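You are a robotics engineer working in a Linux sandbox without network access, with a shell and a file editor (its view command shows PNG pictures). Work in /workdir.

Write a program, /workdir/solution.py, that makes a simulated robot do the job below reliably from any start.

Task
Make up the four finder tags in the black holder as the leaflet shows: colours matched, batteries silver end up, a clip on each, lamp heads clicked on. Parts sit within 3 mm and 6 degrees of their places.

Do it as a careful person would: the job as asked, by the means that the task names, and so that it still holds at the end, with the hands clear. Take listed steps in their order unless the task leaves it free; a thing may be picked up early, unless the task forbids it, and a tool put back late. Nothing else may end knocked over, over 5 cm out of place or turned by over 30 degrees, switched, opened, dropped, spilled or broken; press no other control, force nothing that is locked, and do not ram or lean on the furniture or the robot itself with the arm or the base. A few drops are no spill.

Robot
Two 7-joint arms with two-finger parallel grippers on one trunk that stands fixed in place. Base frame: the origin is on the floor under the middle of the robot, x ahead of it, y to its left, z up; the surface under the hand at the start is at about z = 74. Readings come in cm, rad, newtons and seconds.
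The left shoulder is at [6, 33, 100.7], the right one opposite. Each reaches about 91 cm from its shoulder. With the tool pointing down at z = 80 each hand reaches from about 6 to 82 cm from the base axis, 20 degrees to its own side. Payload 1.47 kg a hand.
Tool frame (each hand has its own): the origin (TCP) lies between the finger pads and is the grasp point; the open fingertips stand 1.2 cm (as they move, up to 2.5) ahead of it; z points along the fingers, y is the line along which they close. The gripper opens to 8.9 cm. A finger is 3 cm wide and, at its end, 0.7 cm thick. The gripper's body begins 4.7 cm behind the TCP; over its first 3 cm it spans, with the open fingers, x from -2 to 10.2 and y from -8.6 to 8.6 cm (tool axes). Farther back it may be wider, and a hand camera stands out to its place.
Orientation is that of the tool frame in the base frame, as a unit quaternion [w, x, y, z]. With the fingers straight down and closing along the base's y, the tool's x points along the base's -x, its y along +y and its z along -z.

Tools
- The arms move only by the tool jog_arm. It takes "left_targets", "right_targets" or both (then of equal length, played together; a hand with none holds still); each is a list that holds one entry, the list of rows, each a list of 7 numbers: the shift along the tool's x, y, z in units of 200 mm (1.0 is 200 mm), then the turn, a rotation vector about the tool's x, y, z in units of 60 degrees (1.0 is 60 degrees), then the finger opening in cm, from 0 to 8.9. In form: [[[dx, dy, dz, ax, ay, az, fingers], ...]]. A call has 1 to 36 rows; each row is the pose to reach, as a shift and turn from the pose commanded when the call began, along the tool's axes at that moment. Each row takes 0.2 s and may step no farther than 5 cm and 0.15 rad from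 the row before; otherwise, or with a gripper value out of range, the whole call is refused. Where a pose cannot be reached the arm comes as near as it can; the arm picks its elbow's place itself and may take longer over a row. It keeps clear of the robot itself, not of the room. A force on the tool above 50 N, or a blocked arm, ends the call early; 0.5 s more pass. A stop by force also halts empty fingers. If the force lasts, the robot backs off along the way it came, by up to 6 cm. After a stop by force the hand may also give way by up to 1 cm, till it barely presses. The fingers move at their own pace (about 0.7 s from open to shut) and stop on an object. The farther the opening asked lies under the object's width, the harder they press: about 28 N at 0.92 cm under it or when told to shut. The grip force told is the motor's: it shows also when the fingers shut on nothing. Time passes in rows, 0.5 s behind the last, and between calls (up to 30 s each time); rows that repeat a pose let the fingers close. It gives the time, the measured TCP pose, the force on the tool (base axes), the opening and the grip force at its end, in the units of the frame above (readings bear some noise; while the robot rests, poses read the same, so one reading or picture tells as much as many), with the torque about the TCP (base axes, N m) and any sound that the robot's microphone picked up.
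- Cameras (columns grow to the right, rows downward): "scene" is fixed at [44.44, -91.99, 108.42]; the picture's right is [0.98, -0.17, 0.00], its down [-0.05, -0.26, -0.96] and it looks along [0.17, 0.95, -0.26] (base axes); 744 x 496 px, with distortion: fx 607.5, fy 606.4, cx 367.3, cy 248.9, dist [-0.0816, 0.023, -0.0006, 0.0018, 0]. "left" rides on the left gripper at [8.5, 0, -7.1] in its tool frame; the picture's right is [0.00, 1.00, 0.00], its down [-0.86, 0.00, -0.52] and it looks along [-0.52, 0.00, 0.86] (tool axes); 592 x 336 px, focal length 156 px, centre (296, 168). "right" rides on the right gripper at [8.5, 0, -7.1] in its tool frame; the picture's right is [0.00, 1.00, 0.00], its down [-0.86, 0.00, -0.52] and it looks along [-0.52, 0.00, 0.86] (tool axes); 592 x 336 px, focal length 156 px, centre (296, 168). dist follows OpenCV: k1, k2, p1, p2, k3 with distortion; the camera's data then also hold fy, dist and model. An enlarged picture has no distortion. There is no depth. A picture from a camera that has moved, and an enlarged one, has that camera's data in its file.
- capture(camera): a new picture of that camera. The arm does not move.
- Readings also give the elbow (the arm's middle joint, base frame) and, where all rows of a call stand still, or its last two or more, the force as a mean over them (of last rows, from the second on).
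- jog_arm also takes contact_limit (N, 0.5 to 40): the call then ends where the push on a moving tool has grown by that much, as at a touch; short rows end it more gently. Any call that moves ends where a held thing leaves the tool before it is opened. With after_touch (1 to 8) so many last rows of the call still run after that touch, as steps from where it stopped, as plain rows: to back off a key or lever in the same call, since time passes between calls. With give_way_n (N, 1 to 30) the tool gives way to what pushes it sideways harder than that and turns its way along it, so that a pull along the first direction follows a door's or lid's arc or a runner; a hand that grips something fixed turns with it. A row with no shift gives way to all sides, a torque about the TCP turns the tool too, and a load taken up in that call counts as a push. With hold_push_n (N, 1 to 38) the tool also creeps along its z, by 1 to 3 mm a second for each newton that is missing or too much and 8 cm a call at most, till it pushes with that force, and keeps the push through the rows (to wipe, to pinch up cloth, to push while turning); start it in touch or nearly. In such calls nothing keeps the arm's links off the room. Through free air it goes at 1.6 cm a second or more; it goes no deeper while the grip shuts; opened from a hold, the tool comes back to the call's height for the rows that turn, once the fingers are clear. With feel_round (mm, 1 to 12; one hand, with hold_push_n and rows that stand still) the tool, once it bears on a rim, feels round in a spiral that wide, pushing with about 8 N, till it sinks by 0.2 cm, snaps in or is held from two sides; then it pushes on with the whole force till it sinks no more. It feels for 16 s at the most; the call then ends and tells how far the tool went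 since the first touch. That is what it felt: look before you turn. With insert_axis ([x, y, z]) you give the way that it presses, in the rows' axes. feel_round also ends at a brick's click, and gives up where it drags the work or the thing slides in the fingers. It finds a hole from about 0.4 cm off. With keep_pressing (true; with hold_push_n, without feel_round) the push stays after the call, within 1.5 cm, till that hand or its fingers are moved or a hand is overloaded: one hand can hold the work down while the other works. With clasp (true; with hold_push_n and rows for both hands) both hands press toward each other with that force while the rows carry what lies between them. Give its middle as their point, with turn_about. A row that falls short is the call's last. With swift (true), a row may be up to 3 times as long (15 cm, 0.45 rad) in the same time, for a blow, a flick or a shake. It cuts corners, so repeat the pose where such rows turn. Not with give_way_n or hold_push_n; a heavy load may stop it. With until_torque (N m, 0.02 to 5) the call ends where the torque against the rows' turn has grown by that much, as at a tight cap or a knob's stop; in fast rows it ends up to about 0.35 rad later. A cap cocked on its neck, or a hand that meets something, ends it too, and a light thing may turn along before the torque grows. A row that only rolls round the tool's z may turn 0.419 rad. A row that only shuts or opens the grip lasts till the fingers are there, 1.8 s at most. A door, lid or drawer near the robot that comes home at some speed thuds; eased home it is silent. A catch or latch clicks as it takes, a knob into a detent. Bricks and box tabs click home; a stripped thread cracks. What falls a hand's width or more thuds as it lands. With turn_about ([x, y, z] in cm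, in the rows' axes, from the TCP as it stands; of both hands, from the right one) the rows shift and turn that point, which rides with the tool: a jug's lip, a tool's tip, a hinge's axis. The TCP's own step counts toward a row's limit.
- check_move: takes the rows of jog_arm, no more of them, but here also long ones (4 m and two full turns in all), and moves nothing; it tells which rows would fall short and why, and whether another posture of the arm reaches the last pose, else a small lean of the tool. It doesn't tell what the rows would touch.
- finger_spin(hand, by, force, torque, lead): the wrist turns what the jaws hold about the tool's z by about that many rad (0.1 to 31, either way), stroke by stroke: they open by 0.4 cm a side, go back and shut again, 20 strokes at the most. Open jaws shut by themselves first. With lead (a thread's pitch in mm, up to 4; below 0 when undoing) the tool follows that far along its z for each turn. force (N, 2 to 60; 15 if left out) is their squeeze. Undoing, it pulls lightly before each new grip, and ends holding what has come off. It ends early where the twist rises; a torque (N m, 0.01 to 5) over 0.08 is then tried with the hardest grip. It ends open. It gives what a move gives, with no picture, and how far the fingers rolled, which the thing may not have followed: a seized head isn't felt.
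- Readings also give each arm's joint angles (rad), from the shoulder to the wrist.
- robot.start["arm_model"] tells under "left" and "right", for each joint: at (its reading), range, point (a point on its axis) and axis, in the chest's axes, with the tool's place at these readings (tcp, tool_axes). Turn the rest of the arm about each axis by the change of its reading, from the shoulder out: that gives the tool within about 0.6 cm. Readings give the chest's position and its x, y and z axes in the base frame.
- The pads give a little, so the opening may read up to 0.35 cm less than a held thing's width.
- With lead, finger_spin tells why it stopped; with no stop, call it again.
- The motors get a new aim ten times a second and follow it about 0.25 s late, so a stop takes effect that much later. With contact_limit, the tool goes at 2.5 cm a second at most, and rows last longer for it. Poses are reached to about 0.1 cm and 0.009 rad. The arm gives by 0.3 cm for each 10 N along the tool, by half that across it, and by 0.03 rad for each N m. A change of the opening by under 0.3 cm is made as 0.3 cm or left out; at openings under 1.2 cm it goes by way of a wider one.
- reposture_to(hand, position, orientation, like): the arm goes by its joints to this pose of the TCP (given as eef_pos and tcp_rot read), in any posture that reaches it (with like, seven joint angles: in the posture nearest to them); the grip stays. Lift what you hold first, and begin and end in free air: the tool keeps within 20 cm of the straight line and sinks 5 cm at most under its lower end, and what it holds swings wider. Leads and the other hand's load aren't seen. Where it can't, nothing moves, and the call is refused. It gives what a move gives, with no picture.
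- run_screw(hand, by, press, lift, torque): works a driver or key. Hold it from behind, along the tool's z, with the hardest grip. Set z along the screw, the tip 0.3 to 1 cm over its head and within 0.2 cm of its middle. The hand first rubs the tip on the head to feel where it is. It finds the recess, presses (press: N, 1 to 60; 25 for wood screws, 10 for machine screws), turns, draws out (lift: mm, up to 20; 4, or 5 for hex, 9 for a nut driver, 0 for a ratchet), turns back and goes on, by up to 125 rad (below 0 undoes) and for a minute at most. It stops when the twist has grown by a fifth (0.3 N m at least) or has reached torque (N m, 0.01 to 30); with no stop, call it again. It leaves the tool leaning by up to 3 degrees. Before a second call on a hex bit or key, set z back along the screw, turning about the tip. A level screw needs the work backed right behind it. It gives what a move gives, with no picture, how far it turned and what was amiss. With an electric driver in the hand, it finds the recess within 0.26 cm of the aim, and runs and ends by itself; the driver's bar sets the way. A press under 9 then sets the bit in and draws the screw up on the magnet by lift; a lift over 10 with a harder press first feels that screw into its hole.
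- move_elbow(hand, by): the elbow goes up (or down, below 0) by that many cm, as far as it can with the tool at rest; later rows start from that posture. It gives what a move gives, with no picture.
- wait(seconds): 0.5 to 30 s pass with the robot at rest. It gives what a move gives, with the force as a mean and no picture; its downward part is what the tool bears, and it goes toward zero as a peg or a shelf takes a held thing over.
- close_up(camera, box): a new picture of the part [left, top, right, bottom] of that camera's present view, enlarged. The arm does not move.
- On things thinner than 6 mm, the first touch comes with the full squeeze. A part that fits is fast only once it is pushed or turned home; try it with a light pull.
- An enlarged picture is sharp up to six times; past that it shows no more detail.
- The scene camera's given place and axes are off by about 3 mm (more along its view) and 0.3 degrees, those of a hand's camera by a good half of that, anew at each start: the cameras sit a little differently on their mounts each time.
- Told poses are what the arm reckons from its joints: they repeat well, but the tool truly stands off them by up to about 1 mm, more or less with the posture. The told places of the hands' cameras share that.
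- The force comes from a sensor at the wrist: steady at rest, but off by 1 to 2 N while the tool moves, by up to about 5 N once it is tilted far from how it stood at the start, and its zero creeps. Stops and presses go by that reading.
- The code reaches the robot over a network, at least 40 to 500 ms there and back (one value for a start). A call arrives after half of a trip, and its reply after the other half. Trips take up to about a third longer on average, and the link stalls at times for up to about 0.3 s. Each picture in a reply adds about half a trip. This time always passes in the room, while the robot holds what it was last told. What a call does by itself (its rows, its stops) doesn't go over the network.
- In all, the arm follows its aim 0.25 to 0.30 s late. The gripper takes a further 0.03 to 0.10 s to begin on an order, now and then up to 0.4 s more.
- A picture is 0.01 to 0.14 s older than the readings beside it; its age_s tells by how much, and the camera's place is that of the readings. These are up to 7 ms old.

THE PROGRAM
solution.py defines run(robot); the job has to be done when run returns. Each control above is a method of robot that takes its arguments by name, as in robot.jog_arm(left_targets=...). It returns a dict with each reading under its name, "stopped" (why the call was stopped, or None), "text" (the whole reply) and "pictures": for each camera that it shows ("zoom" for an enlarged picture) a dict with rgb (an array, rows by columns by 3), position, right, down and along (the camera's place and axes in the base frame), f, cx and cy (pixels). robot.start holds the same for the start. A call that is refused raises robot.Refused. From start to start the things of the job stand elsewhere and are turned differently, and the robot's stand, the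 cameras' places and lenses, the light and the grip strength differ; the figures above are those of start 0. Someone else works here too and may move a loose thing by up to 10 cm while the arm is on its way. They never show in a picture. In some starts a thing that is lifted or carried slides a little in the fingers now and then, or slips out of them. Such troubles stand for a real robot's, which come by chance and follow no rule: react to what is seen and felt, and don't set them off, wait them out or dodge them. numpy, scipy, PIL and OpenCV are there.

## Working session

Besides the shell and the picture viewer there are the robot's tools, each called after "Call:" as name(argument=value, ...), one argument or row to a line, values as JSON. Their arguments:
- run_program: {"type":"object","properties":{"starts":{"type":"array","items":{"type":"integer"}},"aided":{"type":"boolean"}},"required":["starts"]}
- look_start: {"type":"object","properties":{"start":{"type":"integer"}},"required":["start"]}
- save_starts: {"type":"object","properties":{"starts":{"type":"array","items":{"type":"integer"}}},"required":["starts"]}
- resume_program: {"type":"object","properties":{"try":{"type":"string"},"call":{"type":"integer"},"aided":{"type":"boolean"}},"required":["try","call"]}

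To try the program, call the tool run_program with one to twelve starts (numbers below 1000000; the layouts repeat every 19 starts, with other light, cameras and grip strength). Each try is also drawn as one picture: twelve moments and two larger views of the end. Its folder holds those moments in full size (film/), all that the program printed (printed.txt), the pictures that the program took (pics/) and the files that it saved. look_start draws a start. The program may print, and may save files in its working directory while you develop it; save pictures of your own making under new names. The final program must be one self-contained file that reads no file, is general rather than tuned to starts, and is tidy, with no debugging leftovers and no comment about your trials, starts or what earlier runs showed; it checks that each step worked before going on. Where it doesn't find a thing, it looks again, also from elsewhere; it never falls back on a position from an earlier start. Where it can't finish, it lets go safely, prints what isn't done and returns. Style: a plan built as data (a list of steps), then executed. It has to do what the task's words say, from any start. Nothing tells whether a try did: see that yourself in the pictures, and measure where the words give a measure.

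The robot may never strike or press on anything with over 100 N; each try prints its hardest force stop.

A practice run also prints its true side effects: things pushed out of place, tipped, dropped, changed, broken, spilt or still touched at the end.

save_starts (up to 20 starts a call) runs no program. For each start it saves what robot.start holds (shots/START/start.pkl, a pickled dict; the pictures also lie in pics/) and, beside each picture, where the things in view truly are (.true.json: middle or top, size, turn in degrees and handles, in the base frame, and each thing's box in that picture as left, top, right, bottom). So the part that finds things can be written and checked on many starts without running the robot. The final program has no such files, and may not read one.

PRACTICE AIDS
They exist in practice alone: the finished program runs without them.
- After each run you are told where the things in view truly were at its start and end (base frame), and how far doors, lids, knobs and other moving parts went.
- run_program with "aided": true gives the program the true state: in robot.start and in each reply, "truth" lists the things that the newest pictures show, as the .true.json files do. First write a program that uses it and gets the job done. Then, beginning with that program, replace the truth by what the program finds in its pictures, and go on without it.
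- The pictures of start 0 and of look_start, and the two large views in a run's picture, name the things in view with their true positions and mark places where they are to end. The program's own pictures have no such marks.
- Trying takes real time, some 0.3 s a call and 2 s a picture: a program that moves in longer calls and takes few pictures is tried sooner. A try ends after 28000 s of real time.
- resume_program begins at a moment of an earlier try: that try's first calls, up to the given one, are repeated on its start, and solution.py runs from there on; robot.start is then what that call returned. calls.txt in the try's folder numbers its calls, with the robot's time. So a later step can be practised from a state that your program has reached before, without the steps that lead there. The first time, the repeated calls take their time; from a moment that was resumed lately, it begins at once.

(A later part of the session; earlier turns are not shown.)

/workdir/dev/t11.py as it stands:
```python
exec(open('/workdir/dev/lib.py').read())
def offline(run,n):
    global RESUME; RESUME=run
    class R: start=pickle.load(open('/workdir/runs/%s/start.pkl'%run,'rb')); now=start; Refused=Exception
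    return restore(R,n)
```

```bash
cd /workdir && ls && wc -l src/*.py && cat build.py && cat dev/t22.py
```

```text
build.py
dev
pics
runs
shots
solution.py
src
start0
tmp
    13 src/a_head.py
   212 src/b_geometry.py
   187 src/c_things.py
   454 src/d_vision.py
   192 src/e_arm.py
   351 src/f_planner.py
   339 src/g_bench.py
   353 src/h_hands.py
   356 src/i_job.py
  2457 total
"""python build.py [final | dev | path/to/experiment.py]"""
import glob,sys
def source(dev=True,extra=None):
    s=''.join(open(f).read() for f in sorted(glob.glob('/workdir/src/*.py')))
    if extra: s+='\n\n'+open(extra).read()
    if not dev: return ''.join(l for l in s.splitlines(True) if not l.rstrip().endswith('#dev'))
    if 'def run(' not in s: s+='\nrun=None\n'
    return s+open('/workdir/dev/devhooks.py').read()
if __name__=='__main__':
    m=sys.argv[1] if len(sys.argv)>1 else 'dev'
    s=source(m!='final',m if m.endswith('.py') else None); compile(s,'solution.py','exec')
    open('/workdir/solution.py','w').write(s); print(m,len(s.splitlines()),'lines')
exec(open('/workdir/dev/t11.py').read())
run='036_start156'
for ns in ((75,76),(114,115),(120,121),(138,139),(55,56),(77,78),(134,135)):
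    j=offline(run,ns[0]); vs=[load('runs/'+run,n) for n in ns]
    p=Thing('battery',BATTERY); known=[t for t in j.things() if not (t.shape is BATTERY and np.linalg.norm(t.middle[:2]-(51.3,7.4))<2)]
    q,at=judge(p,vs,pose((51.5,6.9,75.85)),(0.3,0.3,0.08,0.02,0.02,0.5),0.2,known); print(ns,'true',round(q,2),np.round(p.last,2),fmt(at))
    for spot in ((51,7.9),(51.4,6.5)):
        q,at=pin_down(p,vs,np.r_[spot,75],j.ground.level,known); print('    pin',spot,round(q,2),fmt(at))
    print('    spots',[np.round(s,1).tolist() for s in spots_of(p,vs,np.array([40,-10.]),np.array([65,25.]),j.ground.level+RACK.points[:,2].max(),j.ground,known)[:5]])
```

```bash
cd /workdir && cat src/a_head.py src/b_geometry.py src/c_things.py
```

```text
"""Make up the four finder tags in the black holder: barrel, battery, clip and lamp head.

Lengths are in cm, angles in rad, forces in N.  A pose is a 4 x 4 matrix.
"""
import contextlib
import functools
import itertools
from collections import namedtuple

import cv2
import numpy as np
from scipy.spatial.transform import Rotation


# ---------------------------------------------------------------- poses

EX, EY, EZ = np.eye(3)
DEG = np.pi / 180


def unit(v):
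    v = np.asarray(v, float)
    return v / np.maximum(np.linalg.norm(v, axis=-1, keepdims=True), 1e-12)


def turn(vector):
    """Rotation matrix of a rotation vector."""
    return cv2.Rodrigues(np.asarray(vector, float).reshape(3, 1))[0]


def turn_vector(matrix):
    return Rotation.from_matrix(matrix).as_rotvec()


def angle_between(a, b):
    return float(np.arccos(np.clip(unit(a) @ unit(b), -1, 1)))


def pose(position=(0, 0, 0), rotation=None):
    t = np.eye(4)
    t[:3, 3] = position
    if rotation is not None:
        t[:3, :3] = rotation
    return t


def inverse(t):
    return pose(-t[:3, :3].T @ t[:3, 3], t[:3, :3].T)


def apply(t, points):
    return np.asarray(points, float) @ t[:3, :3].T + t[:3, 3]


def shifted(t, shift):
    return pose(t[:3, 3] + shift, t[:3, :3])


def turned_about(t, point, vector):
    r = turn(vector)
    return pose(point + r @ (t[:3, 3] - point), r @ t[:3, :3])


def frame(z, x=EX):
    """Rotation whose z axis is z and whose x axis is as near to x as can be."""
    z = unit(z)
    y = np.cross(z, x)
    y = unit(y if np.linalg.norm(y) > 1e-6 else np.cross(z, np.roll(x, 1)))
    return np.column_stack([np.cross(y, z), y, z])


def heading(angle):
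    return np.array([np.cos(angle), np.sin(angle), 0.0])


def gap(a, b):
    """Distance and angle between two poses."""
    cosine = (np.trace(a[:3, :3].T @ b[:3, :3]) - 1) / 2
    return float(np.linalg.norm(a[:3, 3] - b[:3, 3])), float(np.arccos(np.clip(cosine, -1, 1)))


def between(a, b, share):
    step = turn_vector(a[:3, :3].T @ b[:3, :3])
    return pose(a[:3, 3] + share * (b[:3, 3] - a[:3, 3]), a[:3, :3] @ turn(share * step))


# ---------------------------------------------------------------- solids

def line_samples(a, b, spacing):
    count = max(2, int(np.linalg.norm(b - a) / spacing + 0.37))
    return a + np.outer((np.arange(count) + 0.5) / count, b - a), np.tile(unit(b - a), (count, 1))


def circle_samples(centre, radius, spacing):
    count = max(12, int(2 * np.pi * radius / spacing + 0.37))
    angles = (np.arange(count) + 0.5) * 2 * np.pi / count
    outward = np.column_stack([np.cos(angles), np.sin(angles), np.zeros(count)])
    return centre + radius * outward, np.cross(EZ, outward)


def joined(pieces):
    return tuple(np.concatenate(column) for column in zip(*pieces))


class Lathe:
    """A solid of revolution about z.  The profile runs anticlockwise in (radius, z).

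    rims names the corners that show as circles, walls the stretches that show as outlines.
    """

    def __init__(self, profile, rims=(), walls=(), at=(0, 0, 0)):
        self.at = np.array(at, float)
        self.a = np.array(profile, float)
        self.b = np.roll(self.a, -1, axis=0)
        self.rims, self.walls = rims, walls

    def edges(self, eye, spacing):
        pieces = [circle_samples(self.at + self.a[i, 1] * EZ, self.a[i, 0], spacing) for i in self.rims]
        eye = eye - self.at
        for i in self.walls:
            (r0, z0), (r1, z1) = self.a[i], self.b[i]
            cosine = (r0 + (r1 - r0) / (z1 - z0) * (eye[2] - z0)) / max(np.hypot(*eye[:2]), 1e-6)
            if abs(cosine) < 1:
                for side in (-1, 1):
                    out = heading(np.arctan2(eye[1], eye[0]) + side * np.arccos(cosine))
                    ends = [self.at + (r + 0.002) * out + z * EZ for r, z in (self.a[i], self.b[i])]
                    pieces.append(line_samples(*ends, spacing))
        return pieces

    def hit(self, eye, rays):
        """How far along each ray the solid is first met."""
        o = eye - self.at
        (r0, z0), (r1, z1) = self.a.T, self.b.T
        flat = np.abs(z1 - z0) < 1e-6
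        dx, dy, dz = (rays[:, k:k + 1] for k in range(3))
        with np.errstate(all="ignore"):
            t = (z0[flat] - o[2]) / dz
            r = np.hypot(o[0] + t * dx, o[1] + t * dy)
            found = [np.where(((r - r0[flat]) * (r - r1[flat]) < 0) & (t > 0), t, np.inf)]
            r0, z0, r1, z1 = r0[~flat], z0[~flat], r1[~flat], z1[~flat]
            slope = (r1 - r0) / (z1 - z0)
            at_eye = r0 + slope * (o[2] - z0)
            qa = dx ** 2 + dy ** 2 - (slope * dz) ** 2
            qb = o[0] * dx + o[1] * dy - at_eye * slope * dz
            root = np.sqrt(qb ** 2 - qa * (o[0] ** 2 + o[1] ** 2 - at_eye ** 2))
            for t in ((-qb - root) / qa, (-qb + root) / qa):
                z = o[2] + t * dz
                found.append(np.where(((z - z0) * (z - z1) < 0) & (t > 0), t, np.inf))
        return np.hstack(found).min(axis=1)

    def corners(self):
        return np.vstack([circle_samples(self.at + z * EZ, r, 0.5)[0] for r, z in self.a])

    def surface(self, spacing):
        rings = []
        for a, b in zip(self.a, self.b):
            if a[0] or b[0]:
                for share in np.linspace(0, 1, int(np.linalg.norm(b - a) / spacing) + 1, endpoint=False):
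                    r, z = a + share * (b - a)
                    rings.append(circle_samples(self.at + z * EZ, r, spacing)[0])
        return np.vstack(rings)


class Block:
    """A box between two corners.  It shows its edges unless plain."""

    def __init__(self, low, high, plain=False):
        self.low, self.high = np.minimum(low, high).astype(float), np.maximum(low, high).astype(float)
        self.plain = plain

    def corners(self):
        return np.array(list(itertools.product(*zip(self.low, self.high))))

    def edges(self, eye, spacing):
        c = self.corners()
        pairs = [(i, i | bit) for i in range(8) for bit in (1, 2, 4) if not i & bit]
        return [] if self.plain else [line_samples(c[i], c[j], spacing) for i, j in pairs]

    def hit(self, eye, rays):
        with np.errstate(all="ignore"):
            t0, t1 = (self.low - eye) / rays, (self.high - eye) / rays
        near, far = np.minimum(t0, t1).max(axis=1), np.maximum(t0, t1).min(axis=1)
        return np.where((near < far) & (near > 0), near, np.inf)

    def surface(self, spacing):
        axes = [np.linspace(a, b, int((b - a) / spacing) + 2) for a, b in zip(self.low, self.high)]
        grid = np.stack(np.meshgrid(*axes), axis=-1).reshape(-1, 3)
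        return grid[np.any((grid == self.low) | (grid == self.high), axis=1)]


class Shape:
    """Solids, and marks on them: circles (centre, radius) and lines (from, to).

    probes are (paint, points) inside the shape, margins (paint, points) just outside it.
    """

    def __init__(self, solids, circles=(), lines=(), probes=(), margins=(), spacing=0.15):
        self.solids, self.probes, self.margins, self.spacing = solids, probes, margins, spacing
        self.marks = [circle_samples(np.array(c, float), r, spacing) for c, r in circles]
        self.marks += [line_samples(np.array(a, float), np.array(b, float), spacing) for a, b in lines]

    def points(self):
        return np.vstack([solid.surface(0.2) for solid in self.solids])

    def middle(self):
        return (self.points.min(axis=0) + self.points.max(axis=0)) / 2

    def radius(self):
        return np.linalg.norm(self.points - self.middle, axis=1).max()

    def hit(self, eye, rays):
        return np.min([solid.hit(eye, rays) for solid in self.solids], axis=0)

    def edges(self, eye):
        """Points and directions of the edges that the eye sees, in the shape's frame."""
        pieces = [piece for solid in self.solids for piece in solid.edges(eye, self.spacing)]
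        slack = np.concatenate([np.full(len(p), 0.04) for p, _ in pieces]
                               + [np.full(len(p), 0.4) for p, _ in self.marks])
        points, directions = joined(pieces + self.marks)
        distance = np.linalg.norm(points - eye, axis=1)
        seen = self.hit(eye, (points - eye) / distance[:, None]) > distance - slack
        return points[seen], directions[seen]


# ---------------------------------------------------------------- the things of the job

START_LEVEL = 74.0
COLOURS = ("red", "yellow", "green", "blue")
HOLE_PLACES = dict(zip(COLOURS, (9.3, 3.1, -3.1, -9.3)))
ROW_PLACES = (7.8, 2.6, -2.6, -7.8)
HOLDER_TOP, HOLE_FLOOR = 2.58, 0.6
RACK_TOP, RACK_FLOOR = 1.83, 0.5
PEG_FOOT = 0.55
BARREL_SHOULDER, BARREL_TOP, BARREL_FLOOR = 5.0, 6.4, 2.8
BATTERY_TOP = 4.4
RING_HEIGHT = 0.71
HEAD_TOP = 4.25


def rings(radius, heights, count):
    return np.array([radius * heading(2 * np.pi * (k + 0.5 * i) / count) + z * EZ
                     for i, z in enumerate(heights) for k in range(count)])


def lattice(xs, ys, zs):
    return np.array(list(itertools.product(xs, ys, zs)), float)


def outline(corners):
    return list(zip(corners, corners[1:] + corners[:1]))


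HOLDER = Shape(
    [Block((-3.39, -12.14, 0), (3.39, 12.14, HOLDER_TOP))]
    + [Block((-1.2, side * 12.14, 0), (1.2, side * 14.41, 0.25)) for side in (-1, 1)],
    circles=[((0, y, HOLDER_TOP), 1.29) for y in HOLE_PLACES.values()],
    lines=[line for y in HOLE_PLACES.values() for line in outline(
        [(x, y + dy, HOLDER_TOP + 0.02) for x, dy in ((-3.108, -1.4), (-2.005, -1.4), (-2.005, 1.4), (-3.108, 1.4))])],
    probes=[(colour, lattice([-2.55], y + np.linspace(-1, 1, 5), [HOLDER_TOP])) for colour, y in HOLE_PLACES.items()]
    + [("dark", lattice([-1, 2.8], np.linspace(-11.5, 11.5, 8), [HOLDER_TOP]))],
    spacing=0.3)

RACK = Shape(
    [Block((-1.774, -9.78, 0), (1.774, 9.78, RACK_TOP))],
    circles=[((0, y, RACK_TOP), 0.694) for y in ROW_PLACES],
    probes=[("wood", lattice([-1.3, 1.3], np.linspace(-9.4, 9.4, 12), [RACK_TOP])),
            ("dark", lattice([0], ROW_PLACES, [RACK_TOP, RACK_TOP + 0.5]))],
    margins=[("wood", lattice([-2.6, 2.6], np.linspace(-9, 9, 5), [RACK_TOP])),
             ("wood", lattice([-1, 0, 1], [-10.6, 10.6], [RACK_TOP]))],
    spacing=0.3)

PEG_BOARD = Shape(
    [Block((-2.18, -9.78, 0), (2.18, 9.78, PEG_FOOT))]
    + [Lathe([(0, PEG_FOOT), (1.025, PEG_FOOT), (1.025, 3.5), (0.82, 3.5), (0.82, 4.1), (0.65, 4.3), (0, 4.3)],
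             rims=(2, 5), walls=(1, 3), at=(0, y, 0)) for y in ROW_PLACES],
    probes=[("wood", lattice([-1.7, 1.7], np.linspace(-9.4, 9.4, 12), [PEG_FOOT])),
            ("wood", lattice([0], ROW_PLACES, [2.0, 3.0, 4.0]))],
    margins=[("wood", lattice([-3.0, 3.0], np.linspace(-9, 9, 5), [PEG_FOOT])),
             ("wood", lattice([-1, 0, 1], [-10.6, 10.6], [PEG_FOOT]))],
    spacing=0.3)

BARREL = Shape(
    [Lathe([(0, 0), (1.0, 0), (1.09, 0.1), (1.09, BARREL_SHOULDER), (0.89, BARREL_SHOULDER), (0.89, 6.3),
            (0.82, BARREL_TOP), (0.645, BARREL_TOP), (0.56, 6.2), (0.56, BARREL_FLOOR), (0, BARREL_FLOOR)],
           rims=(2, 3, 6, 7), walls=(2, 4))],
    probes=[("own", rings(0.75, np.linspace(0.3, 4.7, 7), 5)), ("own", rings(0.72, [5.4, 6.1], 5))],
    margins=[("own", rings(1.8, [0.3, 5.0], 8)), ("own", lattice([0], [0], [-0.9, 7.5]))])

BATTERY = Shape(
    [Lathe([(0, 0), (0.5, 0), (0.5, 2.92), (0.5, 4.25), (0.18, 4.25), (0.18, BATTERY_TOP), (0, BATTERY_TOP)],
           rims=(1, 2, 3), walls=(1, 2))],
    probes=[("dark", rings(0.25, np.linspace(0.3, 2.6, 6), 3)), ("silver", rings(0.25, [3.3, 3.75, 3.95, 4.15], 3))],
    margins=[("dark", rings(1.2, [0.5, 2.2], 6)), ("dark", lattice([0], [0], [-0.7, 5.0]))],
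    spacing=0.1)

RING_PROFILE = [(0.93, 0), (1.3, 0), (1.3, RING_HEIGHT), (0.93, RING_HEIGHT)]
TAIL = Block((1.33, -0.485, RING_HEIGHT - 3.09), (1.58, 0.485, RING_HEIGHT))
TAIL_ALONE = Shape([Lathe(RING_PROFILE), TAIL], spacing=0.12)
CLIP = Shape(
    [Lathe(RING_PROFILE, rims=(0, 1, 2, 3), walls=(1,)), TAIL],
    probes=[("grey", rings(1.11, [0.2, 0.55], 12)),
            ("grey", lattice([1.45], [-0.25, 0.25], np.linspace(-2.2, 0.4, 8)))],
    margins=[("grey", rings(2.1, [0.35], 10)), ("grey", lattice([1.45], [-1.2, 1.2], [-2.0, -1.2]))],
    spacing=0.12)

HEAD = Shape(
    [Lathe([(0, 1.0), (0.986, 1.0), (0.986, 0), (1.276, 0), (1.276, 1.8), (1.218, 1.8), (1.218, 3.39),
            (0.946, 4.0), (0.45, HEAD_TOP), (0, HEAD_TOP)], rims=(2, 3, 4, 7), walls=(3, 5, 6))],
    probes=[("dark", rings(0.95, [0.25, 0.85, 1.45], 6)), ("own", rings(0.85, [2.2, 2.9, 3.6], 6))],
    margins=[("own", rings(2.0, [2.9], 8)), ("own", lattice([0], [0], [5.0])), ("dark", rings(2.0, [0.8], 8))])

ROUND = (BARREL, BATTERY, HEAD)
TOPS = {HOLDER: HOLDER_TOP, RACK: RACK_TOP, PEG_BOARD: PEG_FOOT}
TAG_ROOM = Shape([Block((-1.6, -1.35, 0), (1.35, 1.35, HOLE_FLOOR + BARREL_FLOOR + BATTERY_TOP))])


def resting(shape, down):
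    """The pose of a shape that lies on a level top at z = 0 with this direction of its own down."""
    rotation = frame(-unit(down)).T
    lowest = (shape.points @ rotation.T)[:, 2].min()
    return pose(np.r_[-(rotation @ shape.middle)[:2], -lowest], rotation)


def headings(shape, rest, step):
    """A resting pose, turned to every heading that looks different."""
    if shape in ROUND and abs(rest[2, 2]) > 0.999:
        return [rest]
    return [pose(rotation=turn(EZ * angle)) @ rest for angle in np.arange(0, 2 * np.pi, step)]


RESTS = {
    BARREL: [resting(BARREL, down) for down in (-EZ, -EX, EZ)],
    BATTERY: [resting(BATTERY, down) for down in (-EZ, -EX, EZ)],
    HEAD: [resting(HEAD, down) for down in ((-1, 0, 0.03), -EZ)],
    CLIP: [resting(CLIP, down)
           for down in ((-0.674, 0, -0.738), -EZ, (0.574, 0.819, 0), (0.574, -0.819, 0), EX, EZ)]}


class Thing:
    """Something on the table; at is its pose, or None while its place is not known.

    tag is the colour of the tag that a part is fitted to; sure says that it was looked at closely there.
    misses are the tool poses from which it could not be taken.
    """

    def __init__(self, name, shape, colour=None, at=None):
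        self.name, self.shape, self.colour, self.at = name, shape, colour, at
        self.last_seen = self.seen_from = self.tag = None
        self.sure = self.doubted = self.clicked = False
        self.asides = self.mends = 0
        self.misses = []

    def paint(self, name):
        return self.colour if name == "own" else name

    @property
    def middle(self):
        return apply(self.at, self.shape.middle)

    @property
    def points(self):
        return apply(self.at, self.shape.points)


# ---------------------------------------------------------------- the hand

WIDEST = 8.9
PAD_HALF_WIDTH, PAD_LENGTH = 1.5, 3.8
MOUNT = pose((8.5, 0, -7.1), np.column_stack([(0, 1, 0), (-0.8563, 0, -0.5165), (-0.5165, 0, 0.8563)]))


def tip_reach(opening):
    """How far ahead of the TCP the fingertips stand: they swing forward as they close."""
    return np.sqrt(5.5 ** 2 - (3.5465 - (8.89 - opening) / 2) ** 2) - 3.004


@functools.lru_cache(maxsize=None)
def hand_shape(opening):
    tip, inner = tip_reach(opening), opening / 2
    knuckle = min(5.2 + 0.52 * opening, 8.6)
    finger = [(1.6, inner, inner + 0.72, 0, 4.2), (0.8, inner, inner + 1.4, 1.05, 4.2),
              (1.6, inner, inner + 1.9, 3.6, 6.0), (1.9, inner, inner + 3.6, 5.2, 7.5), (1.9, 0, knuckle, 6.4, 11.0)]
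    solids = [Block((-x, side * y0, tip - near), (x, side * y1, tip - far), plain=True)
              for x, y0, y1, near, far in finger for side in (-1, 1)]
    body = [((-2.3, -5.3, -4.4), (2.3, 5.3, -8)), ((-3.8, -5.3, -8), (3.8, 5.3, -15)),
            ((-5.4, -1.9, -7.8), (-3, 1.9, -12.2)), ((-4.2, -4.2, -15), (4.2, 4.2, -22)),
            ((-6, -12, -22), (12, 12, -29)), ((7.0, -1.5, -6.2), (10.6, 1.5, -9.8)),
            ((3.5, -1.0, -8.3), (8, 1.0, -12.5))]
    solids += [Block(low, high, plain=True) for low, high in body]
    return Shape(solids)


@functools.lru_cache(maxsize=None)
def hand_points(opening):
    """Points on the hand and wrist; they lie closest on the fingertips."""
    solids = hand_shape(opening).solids
    spacings = [0.3 if solid.high[2] > 0 else 0.8 if solid.high[2] > -15 else 1.8 for solid in solids]
    return np.vstack([solid.surface(spacing) for solid, spacing in zip(solids, spacings)]).astype(np.float32)


def finger_marks(opening):
    """The crisp edges of the fingertips, by which a hand's camera is calibrated."""
    tip, inner = tip_reach(opening), opening / 2
    lines = [((-1.1, inner, tip - 0.132), (1.1, inner, tip - 0.132)),
             ((-1.478, inner, tip - 0.5), (-1.478, inner, tip - 1.3)),
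             ((1.552, inner + 0.7, tip - 0.35), (1.552, inner + 0.7, tip - 1.0)),
             ((1.4, inner + 0.3, tip - 0.035), (1.4, inner + 0.6, tip - 0.035))]
    return Shape([Block((-2.3, -5.3, -4.4), (2.3, 5.3, -8), plain=True)], spacing=0.06,
                 lines=[np.multiply(line, (1, side, 1)) for line in lines for side in (-1, 1)])
```

```bash
cd /workdir && cat src/d_vision.py
```

```text
# ---------------------------------------------------------------- pictures

PAINTS = ("table", "grey", "dark", "wood") + COLOURS
HUES = {"wood": (0.14, -0.15), "red": (0.82, 0.05), "yellow": (0.11, -0.9), "green": (-0.62, -0.33),
        "blue": (-0.4, 0.6)}
LOOKALIKES = {"grey": {"dark": 0.5}, "dark": {"grey": 0.3}, "silver": {"grey": 1, "dark": 0.6, "table": -0.2}}
USUAL_TINT = np.array([0.03, -0.11])
Fit = namedtuple("Fit", "at support count")


def log_colours(rgb, blur):
    """Red over green, blue over green and brightness, all as logarithms."""
    logs = np.log(cv2.GaussianBlur(rgb.astype(np.float32), (0, 0), blur) + 8)
    return logs[..., 0] - logs[..., 1], logs[..., 2] - logs[..., 1], logs.mean(axis=2)


def paint_values(paint, other):
    """What each paint in a picture says for this one, allowing for shade, sheen and mirroring."""
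    values = {"table": -1, paint: 1, **LOOKALIKES.get(paint, {})}
    return np.array([values.get(name, other) for name in PAINTS], np.float32)


def disc(radius, cell):
    return cv2.getStructuringElement(cv2.MORPH_ELLIPSE, (2 * int(round(radius / cell)) + 1,) * 2)


def in_the_way(eye, middle, radius, things):
    """The things that may hide something from an eye."""
    distance = np.linalg.norm(middle - eye)
    line = (middle - eye) / distance
    offsets = [thing.middle - eye for thing in things]
    return [thing for thing, offset in zip(things, offsets)
            if np.linalg.norm(offset - np.clip(offset @ line, 0, distance) * line) < radius + thing.shape.radius]


def unhidden(eye, points, things):
    distance = np.linalg.norm(points - eye, axis=1)
    rays = (points - eye) / distance[:, None]
    seen = np.ones(len(points), bool)
    for thing in things:
        seen &= thing.shape.hit(apply(inverse(thing.at), eye), rays @ thing.at[:3, :3]) > distance - 0.15
    return seen


class View:
    """A picture from a hand's camera, with the poses of the camera and the tool."""

    def __init__(self, picture, mount, opening, tint):
        axes = np.column_stack([picture[name] for name in ("right", "down", "along")])
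        self.tool = pose(picture["position"], Rotation.from_matrix(axes).as_matrix()) @ inverse(MOUNT)
        self.camera = self.tool @ mount
        self.eye = self.camera[:3, 3]
        self.rgb, self.focal = picture["rgb"], picture["f"]
        self.centre = np.array([picture["cx"], picture["cy"]]) - 0.5
        self.size = np.array(self.rgb.shape[1::-1])
        self.opening, self.tint = opening, tint
        self.hand = Thing("hand", hand_shape(round(opening, 1)), at=self.tool)
        self.layers = {}

    def project(self, points):
        local = (np.asarray(points) - self.eye) @ self.camera[:3, :3]
        depth = np.maximum(local[..., 2:], 0.3)
        return local[..., :2] / depth * self.focal + self.centre, depth[..., 0]

    def shows(self, pixels, border=3):
        return np.all((pixels > border) & (pixels < self.size - 1 - border), axis=-1)

    def scale(self, point):
        """Pixels to the cm at a point."""
        return self.focal / float(self.project(point)[1])

    def cover(self, thing, grow=0):
        """The pixels that a thing covers."""
        mask = np.zeros(self.rgb.shape[:2], np.uint8)
        for solid in thing.shape.solids:
            pixels, depth = self.project(apply(thing.at, solid.corners()))
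            if depth.min() > 0.3:
                cv2.fillConvexPoly(mask, cv2.convexHull(np.round(pixels).astype(np.int32)), 1)
        return cv2.dilate(mask, np.ones((2 * grow + 1,) * 2, np.uint8)) > 0

    def blind(self):
        return self.cover(self.hand, grow=2)

    def tint_at(self, points):
        """The commonest bright colour at these points of the table."""
        pixels = self.project(points)[0]
        x, y = pixels[self.shows(pixels)].astype(int).T
        red, blue, level = (layer[y, x] for layer in log_colours(self.rgb, 2.0))
        colours = np.column_stack([red, blue])[level > np.log(80)]
        tint = np.median(colours, axis=0) if len(colours) else USUAL_TINT
        for radius in (0.1, 0.06, 0.04):
            near = colours[np.linalg.norm(colours - tint, axis=1) < radius]
            tint = np.median(near, axis=0) if len(near) else tint
        return tint

    def paints(self):
        """The paint of each pixel, as an index into PAINTS."""
        red, blue, level = log_colours(self.rgb, 0.6 + self.focal / 700)
        red, blue = red - self.tint[0], blue - self.tint[1]
        bare = level[(np.hypot(red, blue) < 0.04) & (level > np.log(70))]
        shade = level - (np.percentile(bare, 70) if len(bare) > 2000 else np.log(150))
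        paints = np.where(blue - 0.4 * red > 0.045, PAINTS.index("grey"), PAINTS.index("table"))
        paints[shade < np.where(paints == PAINTS.index("grey"), -0.55, -0.9)] = PAINTS.index("dark")
        best = np.zeros_like(red)
        for name, hue in HUES.items():
            strength = np.hypot(*hue)
            along = (red * hue[0] + blue * hue[1]) / strength
            match = along / (np.hypot(red, blue) + 1e-6)
            found = (along > 0.5 * strength) & (match > 0.85) & (match > best)
            if name == "wood":
                found &= shade > -1.1
            paints[found], best[found] = PAINTS.index(name), match[found]
        return paints.astype(np.uint8)

    def evidence(self, paint, known=()):
        """For each pixel: 1 where it has this paint, -1 on the bare table, near 0 on other things."""
        image = paint_values(paint, -0.25)[self.paints]
        for thing in known:
            own = [paint_values(thing.paint(name), 0).argmax() for name, _ in thing.shape.probes]
            if np.any(paint_values(paint, 0)[own] > 0):
                grow = int(0.1 * min(self.scale(thing.middle), 100)) + 1
                image[self.cover(thing, grow) & np.isin(self.paints, own)] = -0.1
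        image[self.blind] = 0
        return image

    def plan(self, image, corner, cell, counts):
        """An image laid onto a level grid that begins at a corner; rows run along y."""
        lens = np.array([[self.focal, 0, self.centre[0]], [0, self.focal, self.centre[1]], [0, 0, 1]])
        matrix = lens @ self.camera[:3, :3].T @ np.column_stack([cell * EX, cell * EY, corner - self.eye])
        return cv2.warpPerspective(image, matrix, tuple(map(int, counts[:2])),
                                   flags=cv2.INTER_LINEAR | cv2.WARP_INVERSE_MAP)

    def layer(self, level):
        """Brightness and colour, blurred for edges of a given coarseness, and the grain of their slopes."""
        if level not in self.layers:
            r, g, b = cv2.split(cv2.GaussianBlur(self.rgb.astype(np.float32), (0, 0), 0.7 * 2 ** level))
            layer = np.dstack([(r + g + b) / 3, 1.2 * (r - g), 1.2 * (b - (r + g) / 2)])
            step = 2 ** level
            grain = np.median(np.linalg.norm(layer[::4, step:] - layer[::4, :-step], axis=2))
            self.layers[level] = layer, grain
        return self.layers[level]

    def edges_near(self, pixels, normals, doubt):
        """Offsets along the normals at which edges lie, and how clear each one is (0 to 1)."""
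        level = int(np.clip(np.log2(doubt / 2.5), 0, 2))
        layer, grain = self.layer(level)
        step = 0.5 * 2 ** level
        count = int(2.5 * doubt / step) + 5
        offsets = np.arange(-count, count + 1) * step
        profile = 0
        for aside in (-3, 0, 3):
            spots = pixels[:, None] + offsets[:, None] * normals[:, None] \
                + aside * step * (normals[:, ::-1] * (1, -1))[:, None]
            profile = profile + cv2.remap(layer, spots.astype(np.float32), None, cv2.INTER_CUBIC,
                                          borderMode=cv2.BORDER_REPLICATE) / 3
        slope = np.linalg.norm(profile[:, 2:] - profile[:, :-2], axis=2)
        a, b, c = slope[:, :-2], slope[:, 1:-1], slope[:, 2:]
        clear = np.clip((b - 1.5 * grain) / (3 * grain + 4), 0, 1) * ((b > a) & (b >= c))
        return offsets[2:-2] + np.clip(0.5 * (a - c) / np.minimum(a - 2 * b + c, -1e-6), -1, 1) * step, clear


# ---------------------------------------------------------------- fitting a shape to edges

def edge_equations(view, shape, at, base, pivot, hiders, doubt):
    """How the shape's edges move in a picture with its pose, and where edges lie near them."""
    placed = base @ at
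    points, directions = shape.edges(apply(inverse(placed), view.eye))
    points, directions = apply(placed, points), directions @ placed[:3, :3].T
    pixels, depth = view.project(points)
    seen = view.shows(pixels) & unhidden(view.eye, points, hiders)
    if seen.sum() < 4:
        return None
    points, directions, pixels, depth = points[seen], directions[seen], pixels[seen], depth[seen]
    along = view.project(points + 0.01 * directions)[0] - pixels
    normals = unit(along[:, ::-1] * (1, -1))
    outward = np.sum(normals * (pixels - view.centre), axis=1) / view.focal
    slope = np.column_stack([normals, -outward]) * (view.focal / depth)[:, None]
    pull = slope @ view.camera[:3, :3].T @ base[:3, :3]
    jacobian = np.hstack([pull, np.cross(apply(inverse(base), points) - pivot, pull)])
    share = np.minimum(np.linalg.norm(along, axis=1) * 100 * shape.spacing / 4, 1)
    return (jacobian, slope[:, :2], share) + view.edges_near(pixels, normals, doubt)


def fit(shapes, views, start, spread, reach, others, held=False, pivot=None):
    """Move a shape (one for each view) from start till its edges lie on those in the pictures.

    The pose is in the tool's frame if held.  spread is how far it is expected to be off start,
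    along and about that frame's axes; reach is how far edges are looked for at first.
    The hand and the others may hide it; with others None nothing does.
    """
    bases = [view.tool if held else np.eye(4) for view in views]
    middle = apply(start, shapes[0].middle)
    pivot = middle if pivot is None else pivot
    hiders = [[] if others is None else
              in_the_way(view.eye, apply(base, middle), shapes[0].radius + reach, others) + [view.hand]
              for view, base in zip(views, bases)]
    scales = [view.scale(apply(base, middle)) for view, base in zip(views, bases)]
    slack = 0.04 if len(views) > 1 and not held else 1e-4
    prior = 1 / np.r_[spread, np.full(2 * len(views), slack)] ** 2
    state, at, support, count = np.zeros(len(prior)), start, 0.0, 0.0
    rounds = int(np.log(max(reach * max(scales) / 1.2, 1)) / np.log(1.6)) + 3
    for k in range(rounds):
        blocks = []
        for i, view in enumerate(views):
            doubt = max(reach * scales[i] / 1.6 ** k, 1.2)
            found = edge_equations(view, shapes[i], at, bases[i], pivot + state[:3], hiders[i], doubt)
            if found:
                jacobian = np.zeros((len(found[0]), len(state)))
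                jacobian[:, :6], jacobian[:, 6 + 2 * i:8 + 2 * i] = found[:2]
                blocks.append((jacobian, doubt) + found[2:])
        if not blocks:
            return Fit(start, 0.0, 0.0)
        linear = np.r_[state[:6], np.zeros(len(state) - 6)]
        for _ in range(4):
            normal, right, support, count = np.diag(prior), -prior * linear, 0.0, 0.0
            for jacobian, doubt, share, offsets, clear in blocks:
                misses = offsets - (jacobian @ (state - linear))[:, None]
                votes = clear * np.exp(-0.5 * (misses / doubt) ** 2)
                best = np.arange(len(votes)), votes.argmax(axis=1)
                weight = share * votes[best] / (1 + (misses[best] / (0.6 * doubt)) ** 2) / doubt ** 2
                normal = normal + jacobian.T @ (jacobian * weight[:, None])
                right = right + jacobian.T @ (weight * offsets[best])
                support, count = support + share @ votes[best], count + share.sum()
            state = linear + np.linalg.solve(normal, right)
        at = shifted(turned_about(start, pivot, state[3:6]), state[:3])
    return Fit(at, support / count, count)


# ---------------------------------------------------------------- searching for a thing

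ON_TABLE = (1, 1, 0.08, 0.02, 0.02, 0.5)
ANYHOW = (1, 1, 0.6, 0.4, 0.4, 0.5)
IN_FINGERS = (0.12, 0.05, 0.12, 0.03, 0.05, 0.04)
SLID = (0.4, 0.05, 0.4, 0.06, 0.2, 0.06)
CLEAR_FIT, FAIR_FIT = 0.75, 0.55
FEW_EDGES = 40


def paint_volume(views, paint, known, corner, cell, counts, ground):
    """The mean evidence for a paint over the views, on a grid (z, y, x); only the table's top counts."""
    total, weight = np.zeros((2, *counts[::-1]), np.float32)
    for view in views:
        image = np.dstack([view.evidence(paint, known), ~view.blind]).astype(np.float32)
        for k in range(counts[2]):
            evidence, seen = cv2.split(view.plan(image, corner + k * cell * EZ, cell, counts))
            total[k] += evidence
            weight[k] += seen
    if ground:
        grid = corner[:2] + cell * np.dstack(np.meshgrid(np.arange(counts[0]), np.arange(counts[1])))
        total[:, ~ground.top[ground.cells(grid)]] = -0.25
    return total / np.maximum(weight, min(len(views), 1.4))


def candidates(thing, views, rests, low, high, cell, known, peaks=1, ground=None):
    """Poses at which the thing's paints fit best: rests, shifted by anything from low to high."""
    shape = thing.shape
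    groups = [(thing.paint(name), points, False) for name, points in shape.probes] \
        + [(thing.paint(name), points, True) for name, points in shape.margins]
    cells = [np.round(np.array([apply(rest, points) for rest in rests]) / cell).astype(int) for _, points, _ in groups]
    first = np.min([c.min(axis=(0, 1)) for c in cells], axis=0)
    last = np.max([c.max(axis=(0, 1)) for c in cells], axis=0)
    span = np.round((high - low) / cell).astype(int) + 1
    volumes = {paint: paint_volume(views, paint, known, low + first * cell, cell, span + last - first, ground)
               for paint in {group[0] for group in groups}}
    inner, outer = (sum(len(points) for _, points, flag in groups if flag == margin) for margin in (False, True))
    windows = [np.lib.stride_tricks.sliding_window_view(
        np.maximum(volumes[paint], 0) * (-0.7 / outer) if margin else volumes[paint] / inner, span[::-1])
        for paint, _, margin in groups]
    found = []
    for i, rest in enumerate(rests):
        scores = sum(window[tuple((c[i] - first).T[::-1])].sum(axis=0) for window, c in zip(windows, cells))
        for _ in range(peaks):
            z, y, x = np.unravel_index(scores.argmax(), scores.shape)
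            if scores[z, y, x] < 0.05:
                break
            found.append((float(scores[z, y, x]), shifted(rest, low + cell * np.array([x, y, z]))))
            clear = int(2.5 / cell)
            scores[:, max(y - clear, 0):y + clear, max(x - clear, 0):x + clear] = -1
    return sorted(found, key=lambda item: -item[0])


def agreement(thing, at, views, known):
    """How well the paints in the pictures fit the thing at a pose (up to 1), and at how many points.

    Pale parts mirror the table, so its paint speaks for them where the table itself can't show.
    """
    inside, outside = [], [0.0]
    itself = Thing(thing.name, thing.shape, at=at)
    for view in views:
        far = itself.middle + 25 * unit(itself.middle - view.eye)
        hiders = in_the_way(view.eye, far, thing.shape.radius + 3, known) + [view.hand]
        for groups, values in ((thing.shape.probes, inside), (thing.shape.margins, outside)):
            for name, points in groups:
                points = apply(at, points)
                pixels = view.project(points)[0]
                seen = view.shows(pixels) & unhidden(view.eye, points, hiders)
                x, y = np.round(pixels[seen]).astype(int).T
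                paints, beyond = view.paints[y, x], points[seen] + 25 * unit(points[seen] - view.eye)
                said = paint_values(thing.paint(name), 0)[paints]
                if values is outside:
                    said = said[unhidden(view.eye, beyond, [itself] + hiders)] == 1
                elif name in ("grey", "silver"):
                    said[(paints == PAINTS.index("table")) & ~unhidden(view.eye, beyond, hiders)] = 0.7
                values += list(said)
    return (np.sum(inside) / (len(inside) + 4) - 0.7 * np.mean(outside)), len(inside)


def shape_gap(shape, a, b):
    """Distance and angle between two poses of a shape, given its symmetry."""
    turned = angle_between(a[:3, 2], b[:3, 2]) if shape in ROUND else gap(a, b)[1]
    return np.linalg.norm(apply(a, shape.middle) - apply(b, shape.middle)), turned


def same_pose(shape, a, b, distance, angle):
    return bool(np.all(np.less(shape_gap(shape, a, b), (distance, angle))))


def judge(thing, views, start, spread, reach, known):
    """Fit a thing from start; returns the quality of the fit (0 to 1) and the pose."""
    found = fit([thing.shape] * len(views), views, start, spread, reach, known)
    paints = agreement(thing, found.at, views, known)[0]
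    thing.last = (found.support, paints, found.count)  #dev
    return float(np.sqrt(found.support * found.count / (found.count + 3) * max(paints, 0))), found.at


def best_fit(thing, views, starts, spread, reach, known):
    """The quality and the pose of the best of the fits from several starts."""
    return max((judge(thing, views, start, spread, reach, known) for start in starts), key=lambda item: item[0])


def find_tail(clip, views, at, known):
    """A clip's ring fits however it is turned, so its tail is sought all round the ring.

    Returns the quality and the pose of the fit, and whether the tail is plain to see.
    """
    sides = [np.eye(4)] if clip.tag else [np.eye(4), pose(RING_HEIGHT * EZ, turn(EX * np.pi))]
    starts = [at @ side @ pose(rotation=turn(EZ * angle * DEG)) for side in sides for angle in range(0, 360, 12)]
    fits = [fit([TAIL_ALONE] * len(views), views, start, (0.03,) * 3 + (0.06,) * 3, 0.15, known,
                pivot=apply(at, RING_HEIGHT / 2 * EZ)) for start in starts]
    evidence = np.array([found.count * (found.support - 0.45) for found in fits])
    best = evidence.argmax() if evidence.max() > max(evidence[0], 0) + 6 else 0
    note("  tail", best, evidence[0], evidence.max())  #dev
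    quality, at = judge(clip, views, fits[best].at if best else at, (0.1,) * 3 + (0.03, 0.03, 0.2), 0.15, known)
    return quality, at, evidence[best] > 14


def fit_closely(thing, view, spread, known):
    """A fit to a hair.  Rims that lie close together mislead a single fit, so it starts from all round."""
    steps = np.arange(-2, 3) * 0.11
    fits = [fit([thing.shape], [view], shifted(thing.at, shift), spread, 0.07, known)
            for shift in lattice(steps, steps, [0]) if np.linalg.norm(shift) < 0.3]
    return max(fits, key=lambda found: found.support - 0.25 * shape_gap(thing.shape, found.at, thing.at)[0])


def slides(shape, view, held, count=36):
    """The poses that a held part may have slid to between the pads, as far as blurred edges tell."""
    pivot, steps = apply(held, RING_HEIGHT / 2 * EZ if shape is CLIP else shape.middle), np.arange(-11, 12) * 0.1
    layer, grain = view.layer(2)
    slopes = np.stack(np.gradient(layer, axis=(1, 0)), axis=2) * 4
    poses, scores = [], []
    for spin, swing in itertools.product(np.arange(-30, 31, 15) if shape is CLIP else [0], range(-28, 29, 4)):
        at = turned_about(held @ pose(rotation=turn(EZ * spin * DEG)), pivot, EY * swing * DEG)
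        placed = view.tool @ at
        points, directions = (column[::2] for column in shape.edges(apply(inverse(placed), view.eye)))
        points, directions = apply(placed, points), directions @ placed[:3, :3].T
        along = view.project(points + 0.01 * directions)[0] - view.project(points)[0]
        share = np.linalg.norm(along, axis=1) * unhidden(view.eye, points, [view.hand])
        shifts = lattice(steps, [0], steps)
        pixels = view.project(points + (shifts @ view.tool[:3, :3].T)[:, None])[0]
        x, y = np.moveaxis(np.clip(pixels + 0.5, 0, view.size - 1).astype(int), 2, 0)
        across = np.einsum("spkc,pk->spc", slopes[y, x], unit(along[:, ::-1] * (1, -1)))
        clear = np.clip(np.linalg.norm(across, axis=2) / (3 * grain + 6), 0, 1)
        unlikely = 0.04 * np.linalg.norm(shifts, axis=1) + 0.001 * abs(swing)
        scores += list(clear @ share / (share.sum() + 1e-6) - unlikely)
        poses += [(at, shift) for shift in shifts]
    found = []
    for k in np.argsort(scores)[::-1][:1000]:
        at = shifted(*poses[k])
        if len(found) < count and not any(same_pose(shape, at, other, 0.25, 7 * DEG) for other in found):
            found.append(at)
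    return found


def fit_held(shape, view, held, known, thorough):
    """Fit a part in the fingers; if thorough, also where it may have slid to."""
    def merit(found):
        return found.support - np.dot(shape_gap(shape, found.at, held), (0.05, 0.1))

    best = fit([shape], [view], held, IN_FINGERS, 0.2, known, held=True)
    if thorough or best.support < 0.5:
        slid = max((fit([shape], [view], start, SLID, 0.2, known, held=True) for start in slides(shape, view, held)),
                   key=merit)
        best = slid if merit(slid) > best.support + 0.04 else best
    return best


def search(thing, views, rests, low, high, cell, spread, known, tries=6):
    """The quality and the pose of a thing's best fit in a region."""
    best, tried = (0.0, None), []
    for score, at in candidates(thing, views, rests, np.array(low), np.array(high), cell, known):
        if len(tried) == tries or score < 0.4 * best[0]:
            break
        if not any(same_pose(thing.shape, at, other, 1.0, 1.0 / thing.shape.radius) for other in tried):
            tried.append(at)
            result = judge(thing, views, at, spread, cell, known)
            if DEV.get("verbose"): note("     try", score, result[0], np.array(thing.last), result[1])  #dev
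            best = max(best, result, key=lambda item: item[0])
    return best


def all_rests(shape, table, step):
    return [shifted(at, table * EZ) for rest in RESTS[shape] for at in headings(shape, rest, step)]


def all_leanings(shape, table):
    """Poses in every orientation, with the lowest point on the table."""
    heights = np.linspace(-1, 1, 92)[1:-1]
    downs = [np.sqrt(1 - z * z) * heading(2.4 * k) + z * EZ for k, z in enumerate(heights)]
    if shape is not CLIP:
        downs = [(-np.sin(angle), 0, np.cos(angle)) for angle in np.arange(0, 181, 15) * DEG]
    return [shifted(at, table * EZ) for down in downs for at in headings(shape, resting(shape, down), 20 * DEG)]


def pin_down(thing, views, spot, table, known, radius=1.8):
    """The quality and pose of a part near a spot, however it lies on the table or on a board."""
    low, high = np.r_[spot[:2] - radius, 0], np.r_[spot[:2] + radius, 0]
    views = [view for view in views if view.shows(view.project(np.r_[spot[:2], table + 1.5])[0], -10)]
    if not views:
        return 0.0, None
    tops = [board.at[2, 3] + TOPS[board.shape] for board in known
            if board.shape in TOPS and np.linalg.norm((board.points - spot)[:, :2], axis=1).min() < radius]
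    best = 0.0, None
    for level in [table] + tops:
        found = search(thing, views, all_rests(thing.shape, level, 15 * DEG), low, high, 0.2, ON_TABLE, known, tries=4)
        best = max(best, found, key=lambda item: item[0])
        if best[0] > CLEAR_FIT:
            return best
    quality, at = search(thing, views, all_leanings(thing.shape, table), low, high + 2.7 * EZ, 0.3, ANYHOW, known)
    return max(best, (quality - 0.03, at), key=lambda item: item[0])


def spots_of(thing, views, low, high, level, ground, known):
    """Places in a region where a part may lie on a level, the likeliest first."""
    spots = []
    for _, at in candidates(thing, views, all_rests(thing.shape, level, 30 * DEG),
                            np.r_[low[:2], 0], np.r_[high[:2], 0], 0.35, known, peaks=12, ground=ground):
        spot = apply(at, thing.shape.middle)
        if all(np.linalg.norm((spot - other)[:2]) > 2.2 for other in spots):
            spots.append(spot)
    return spots
```

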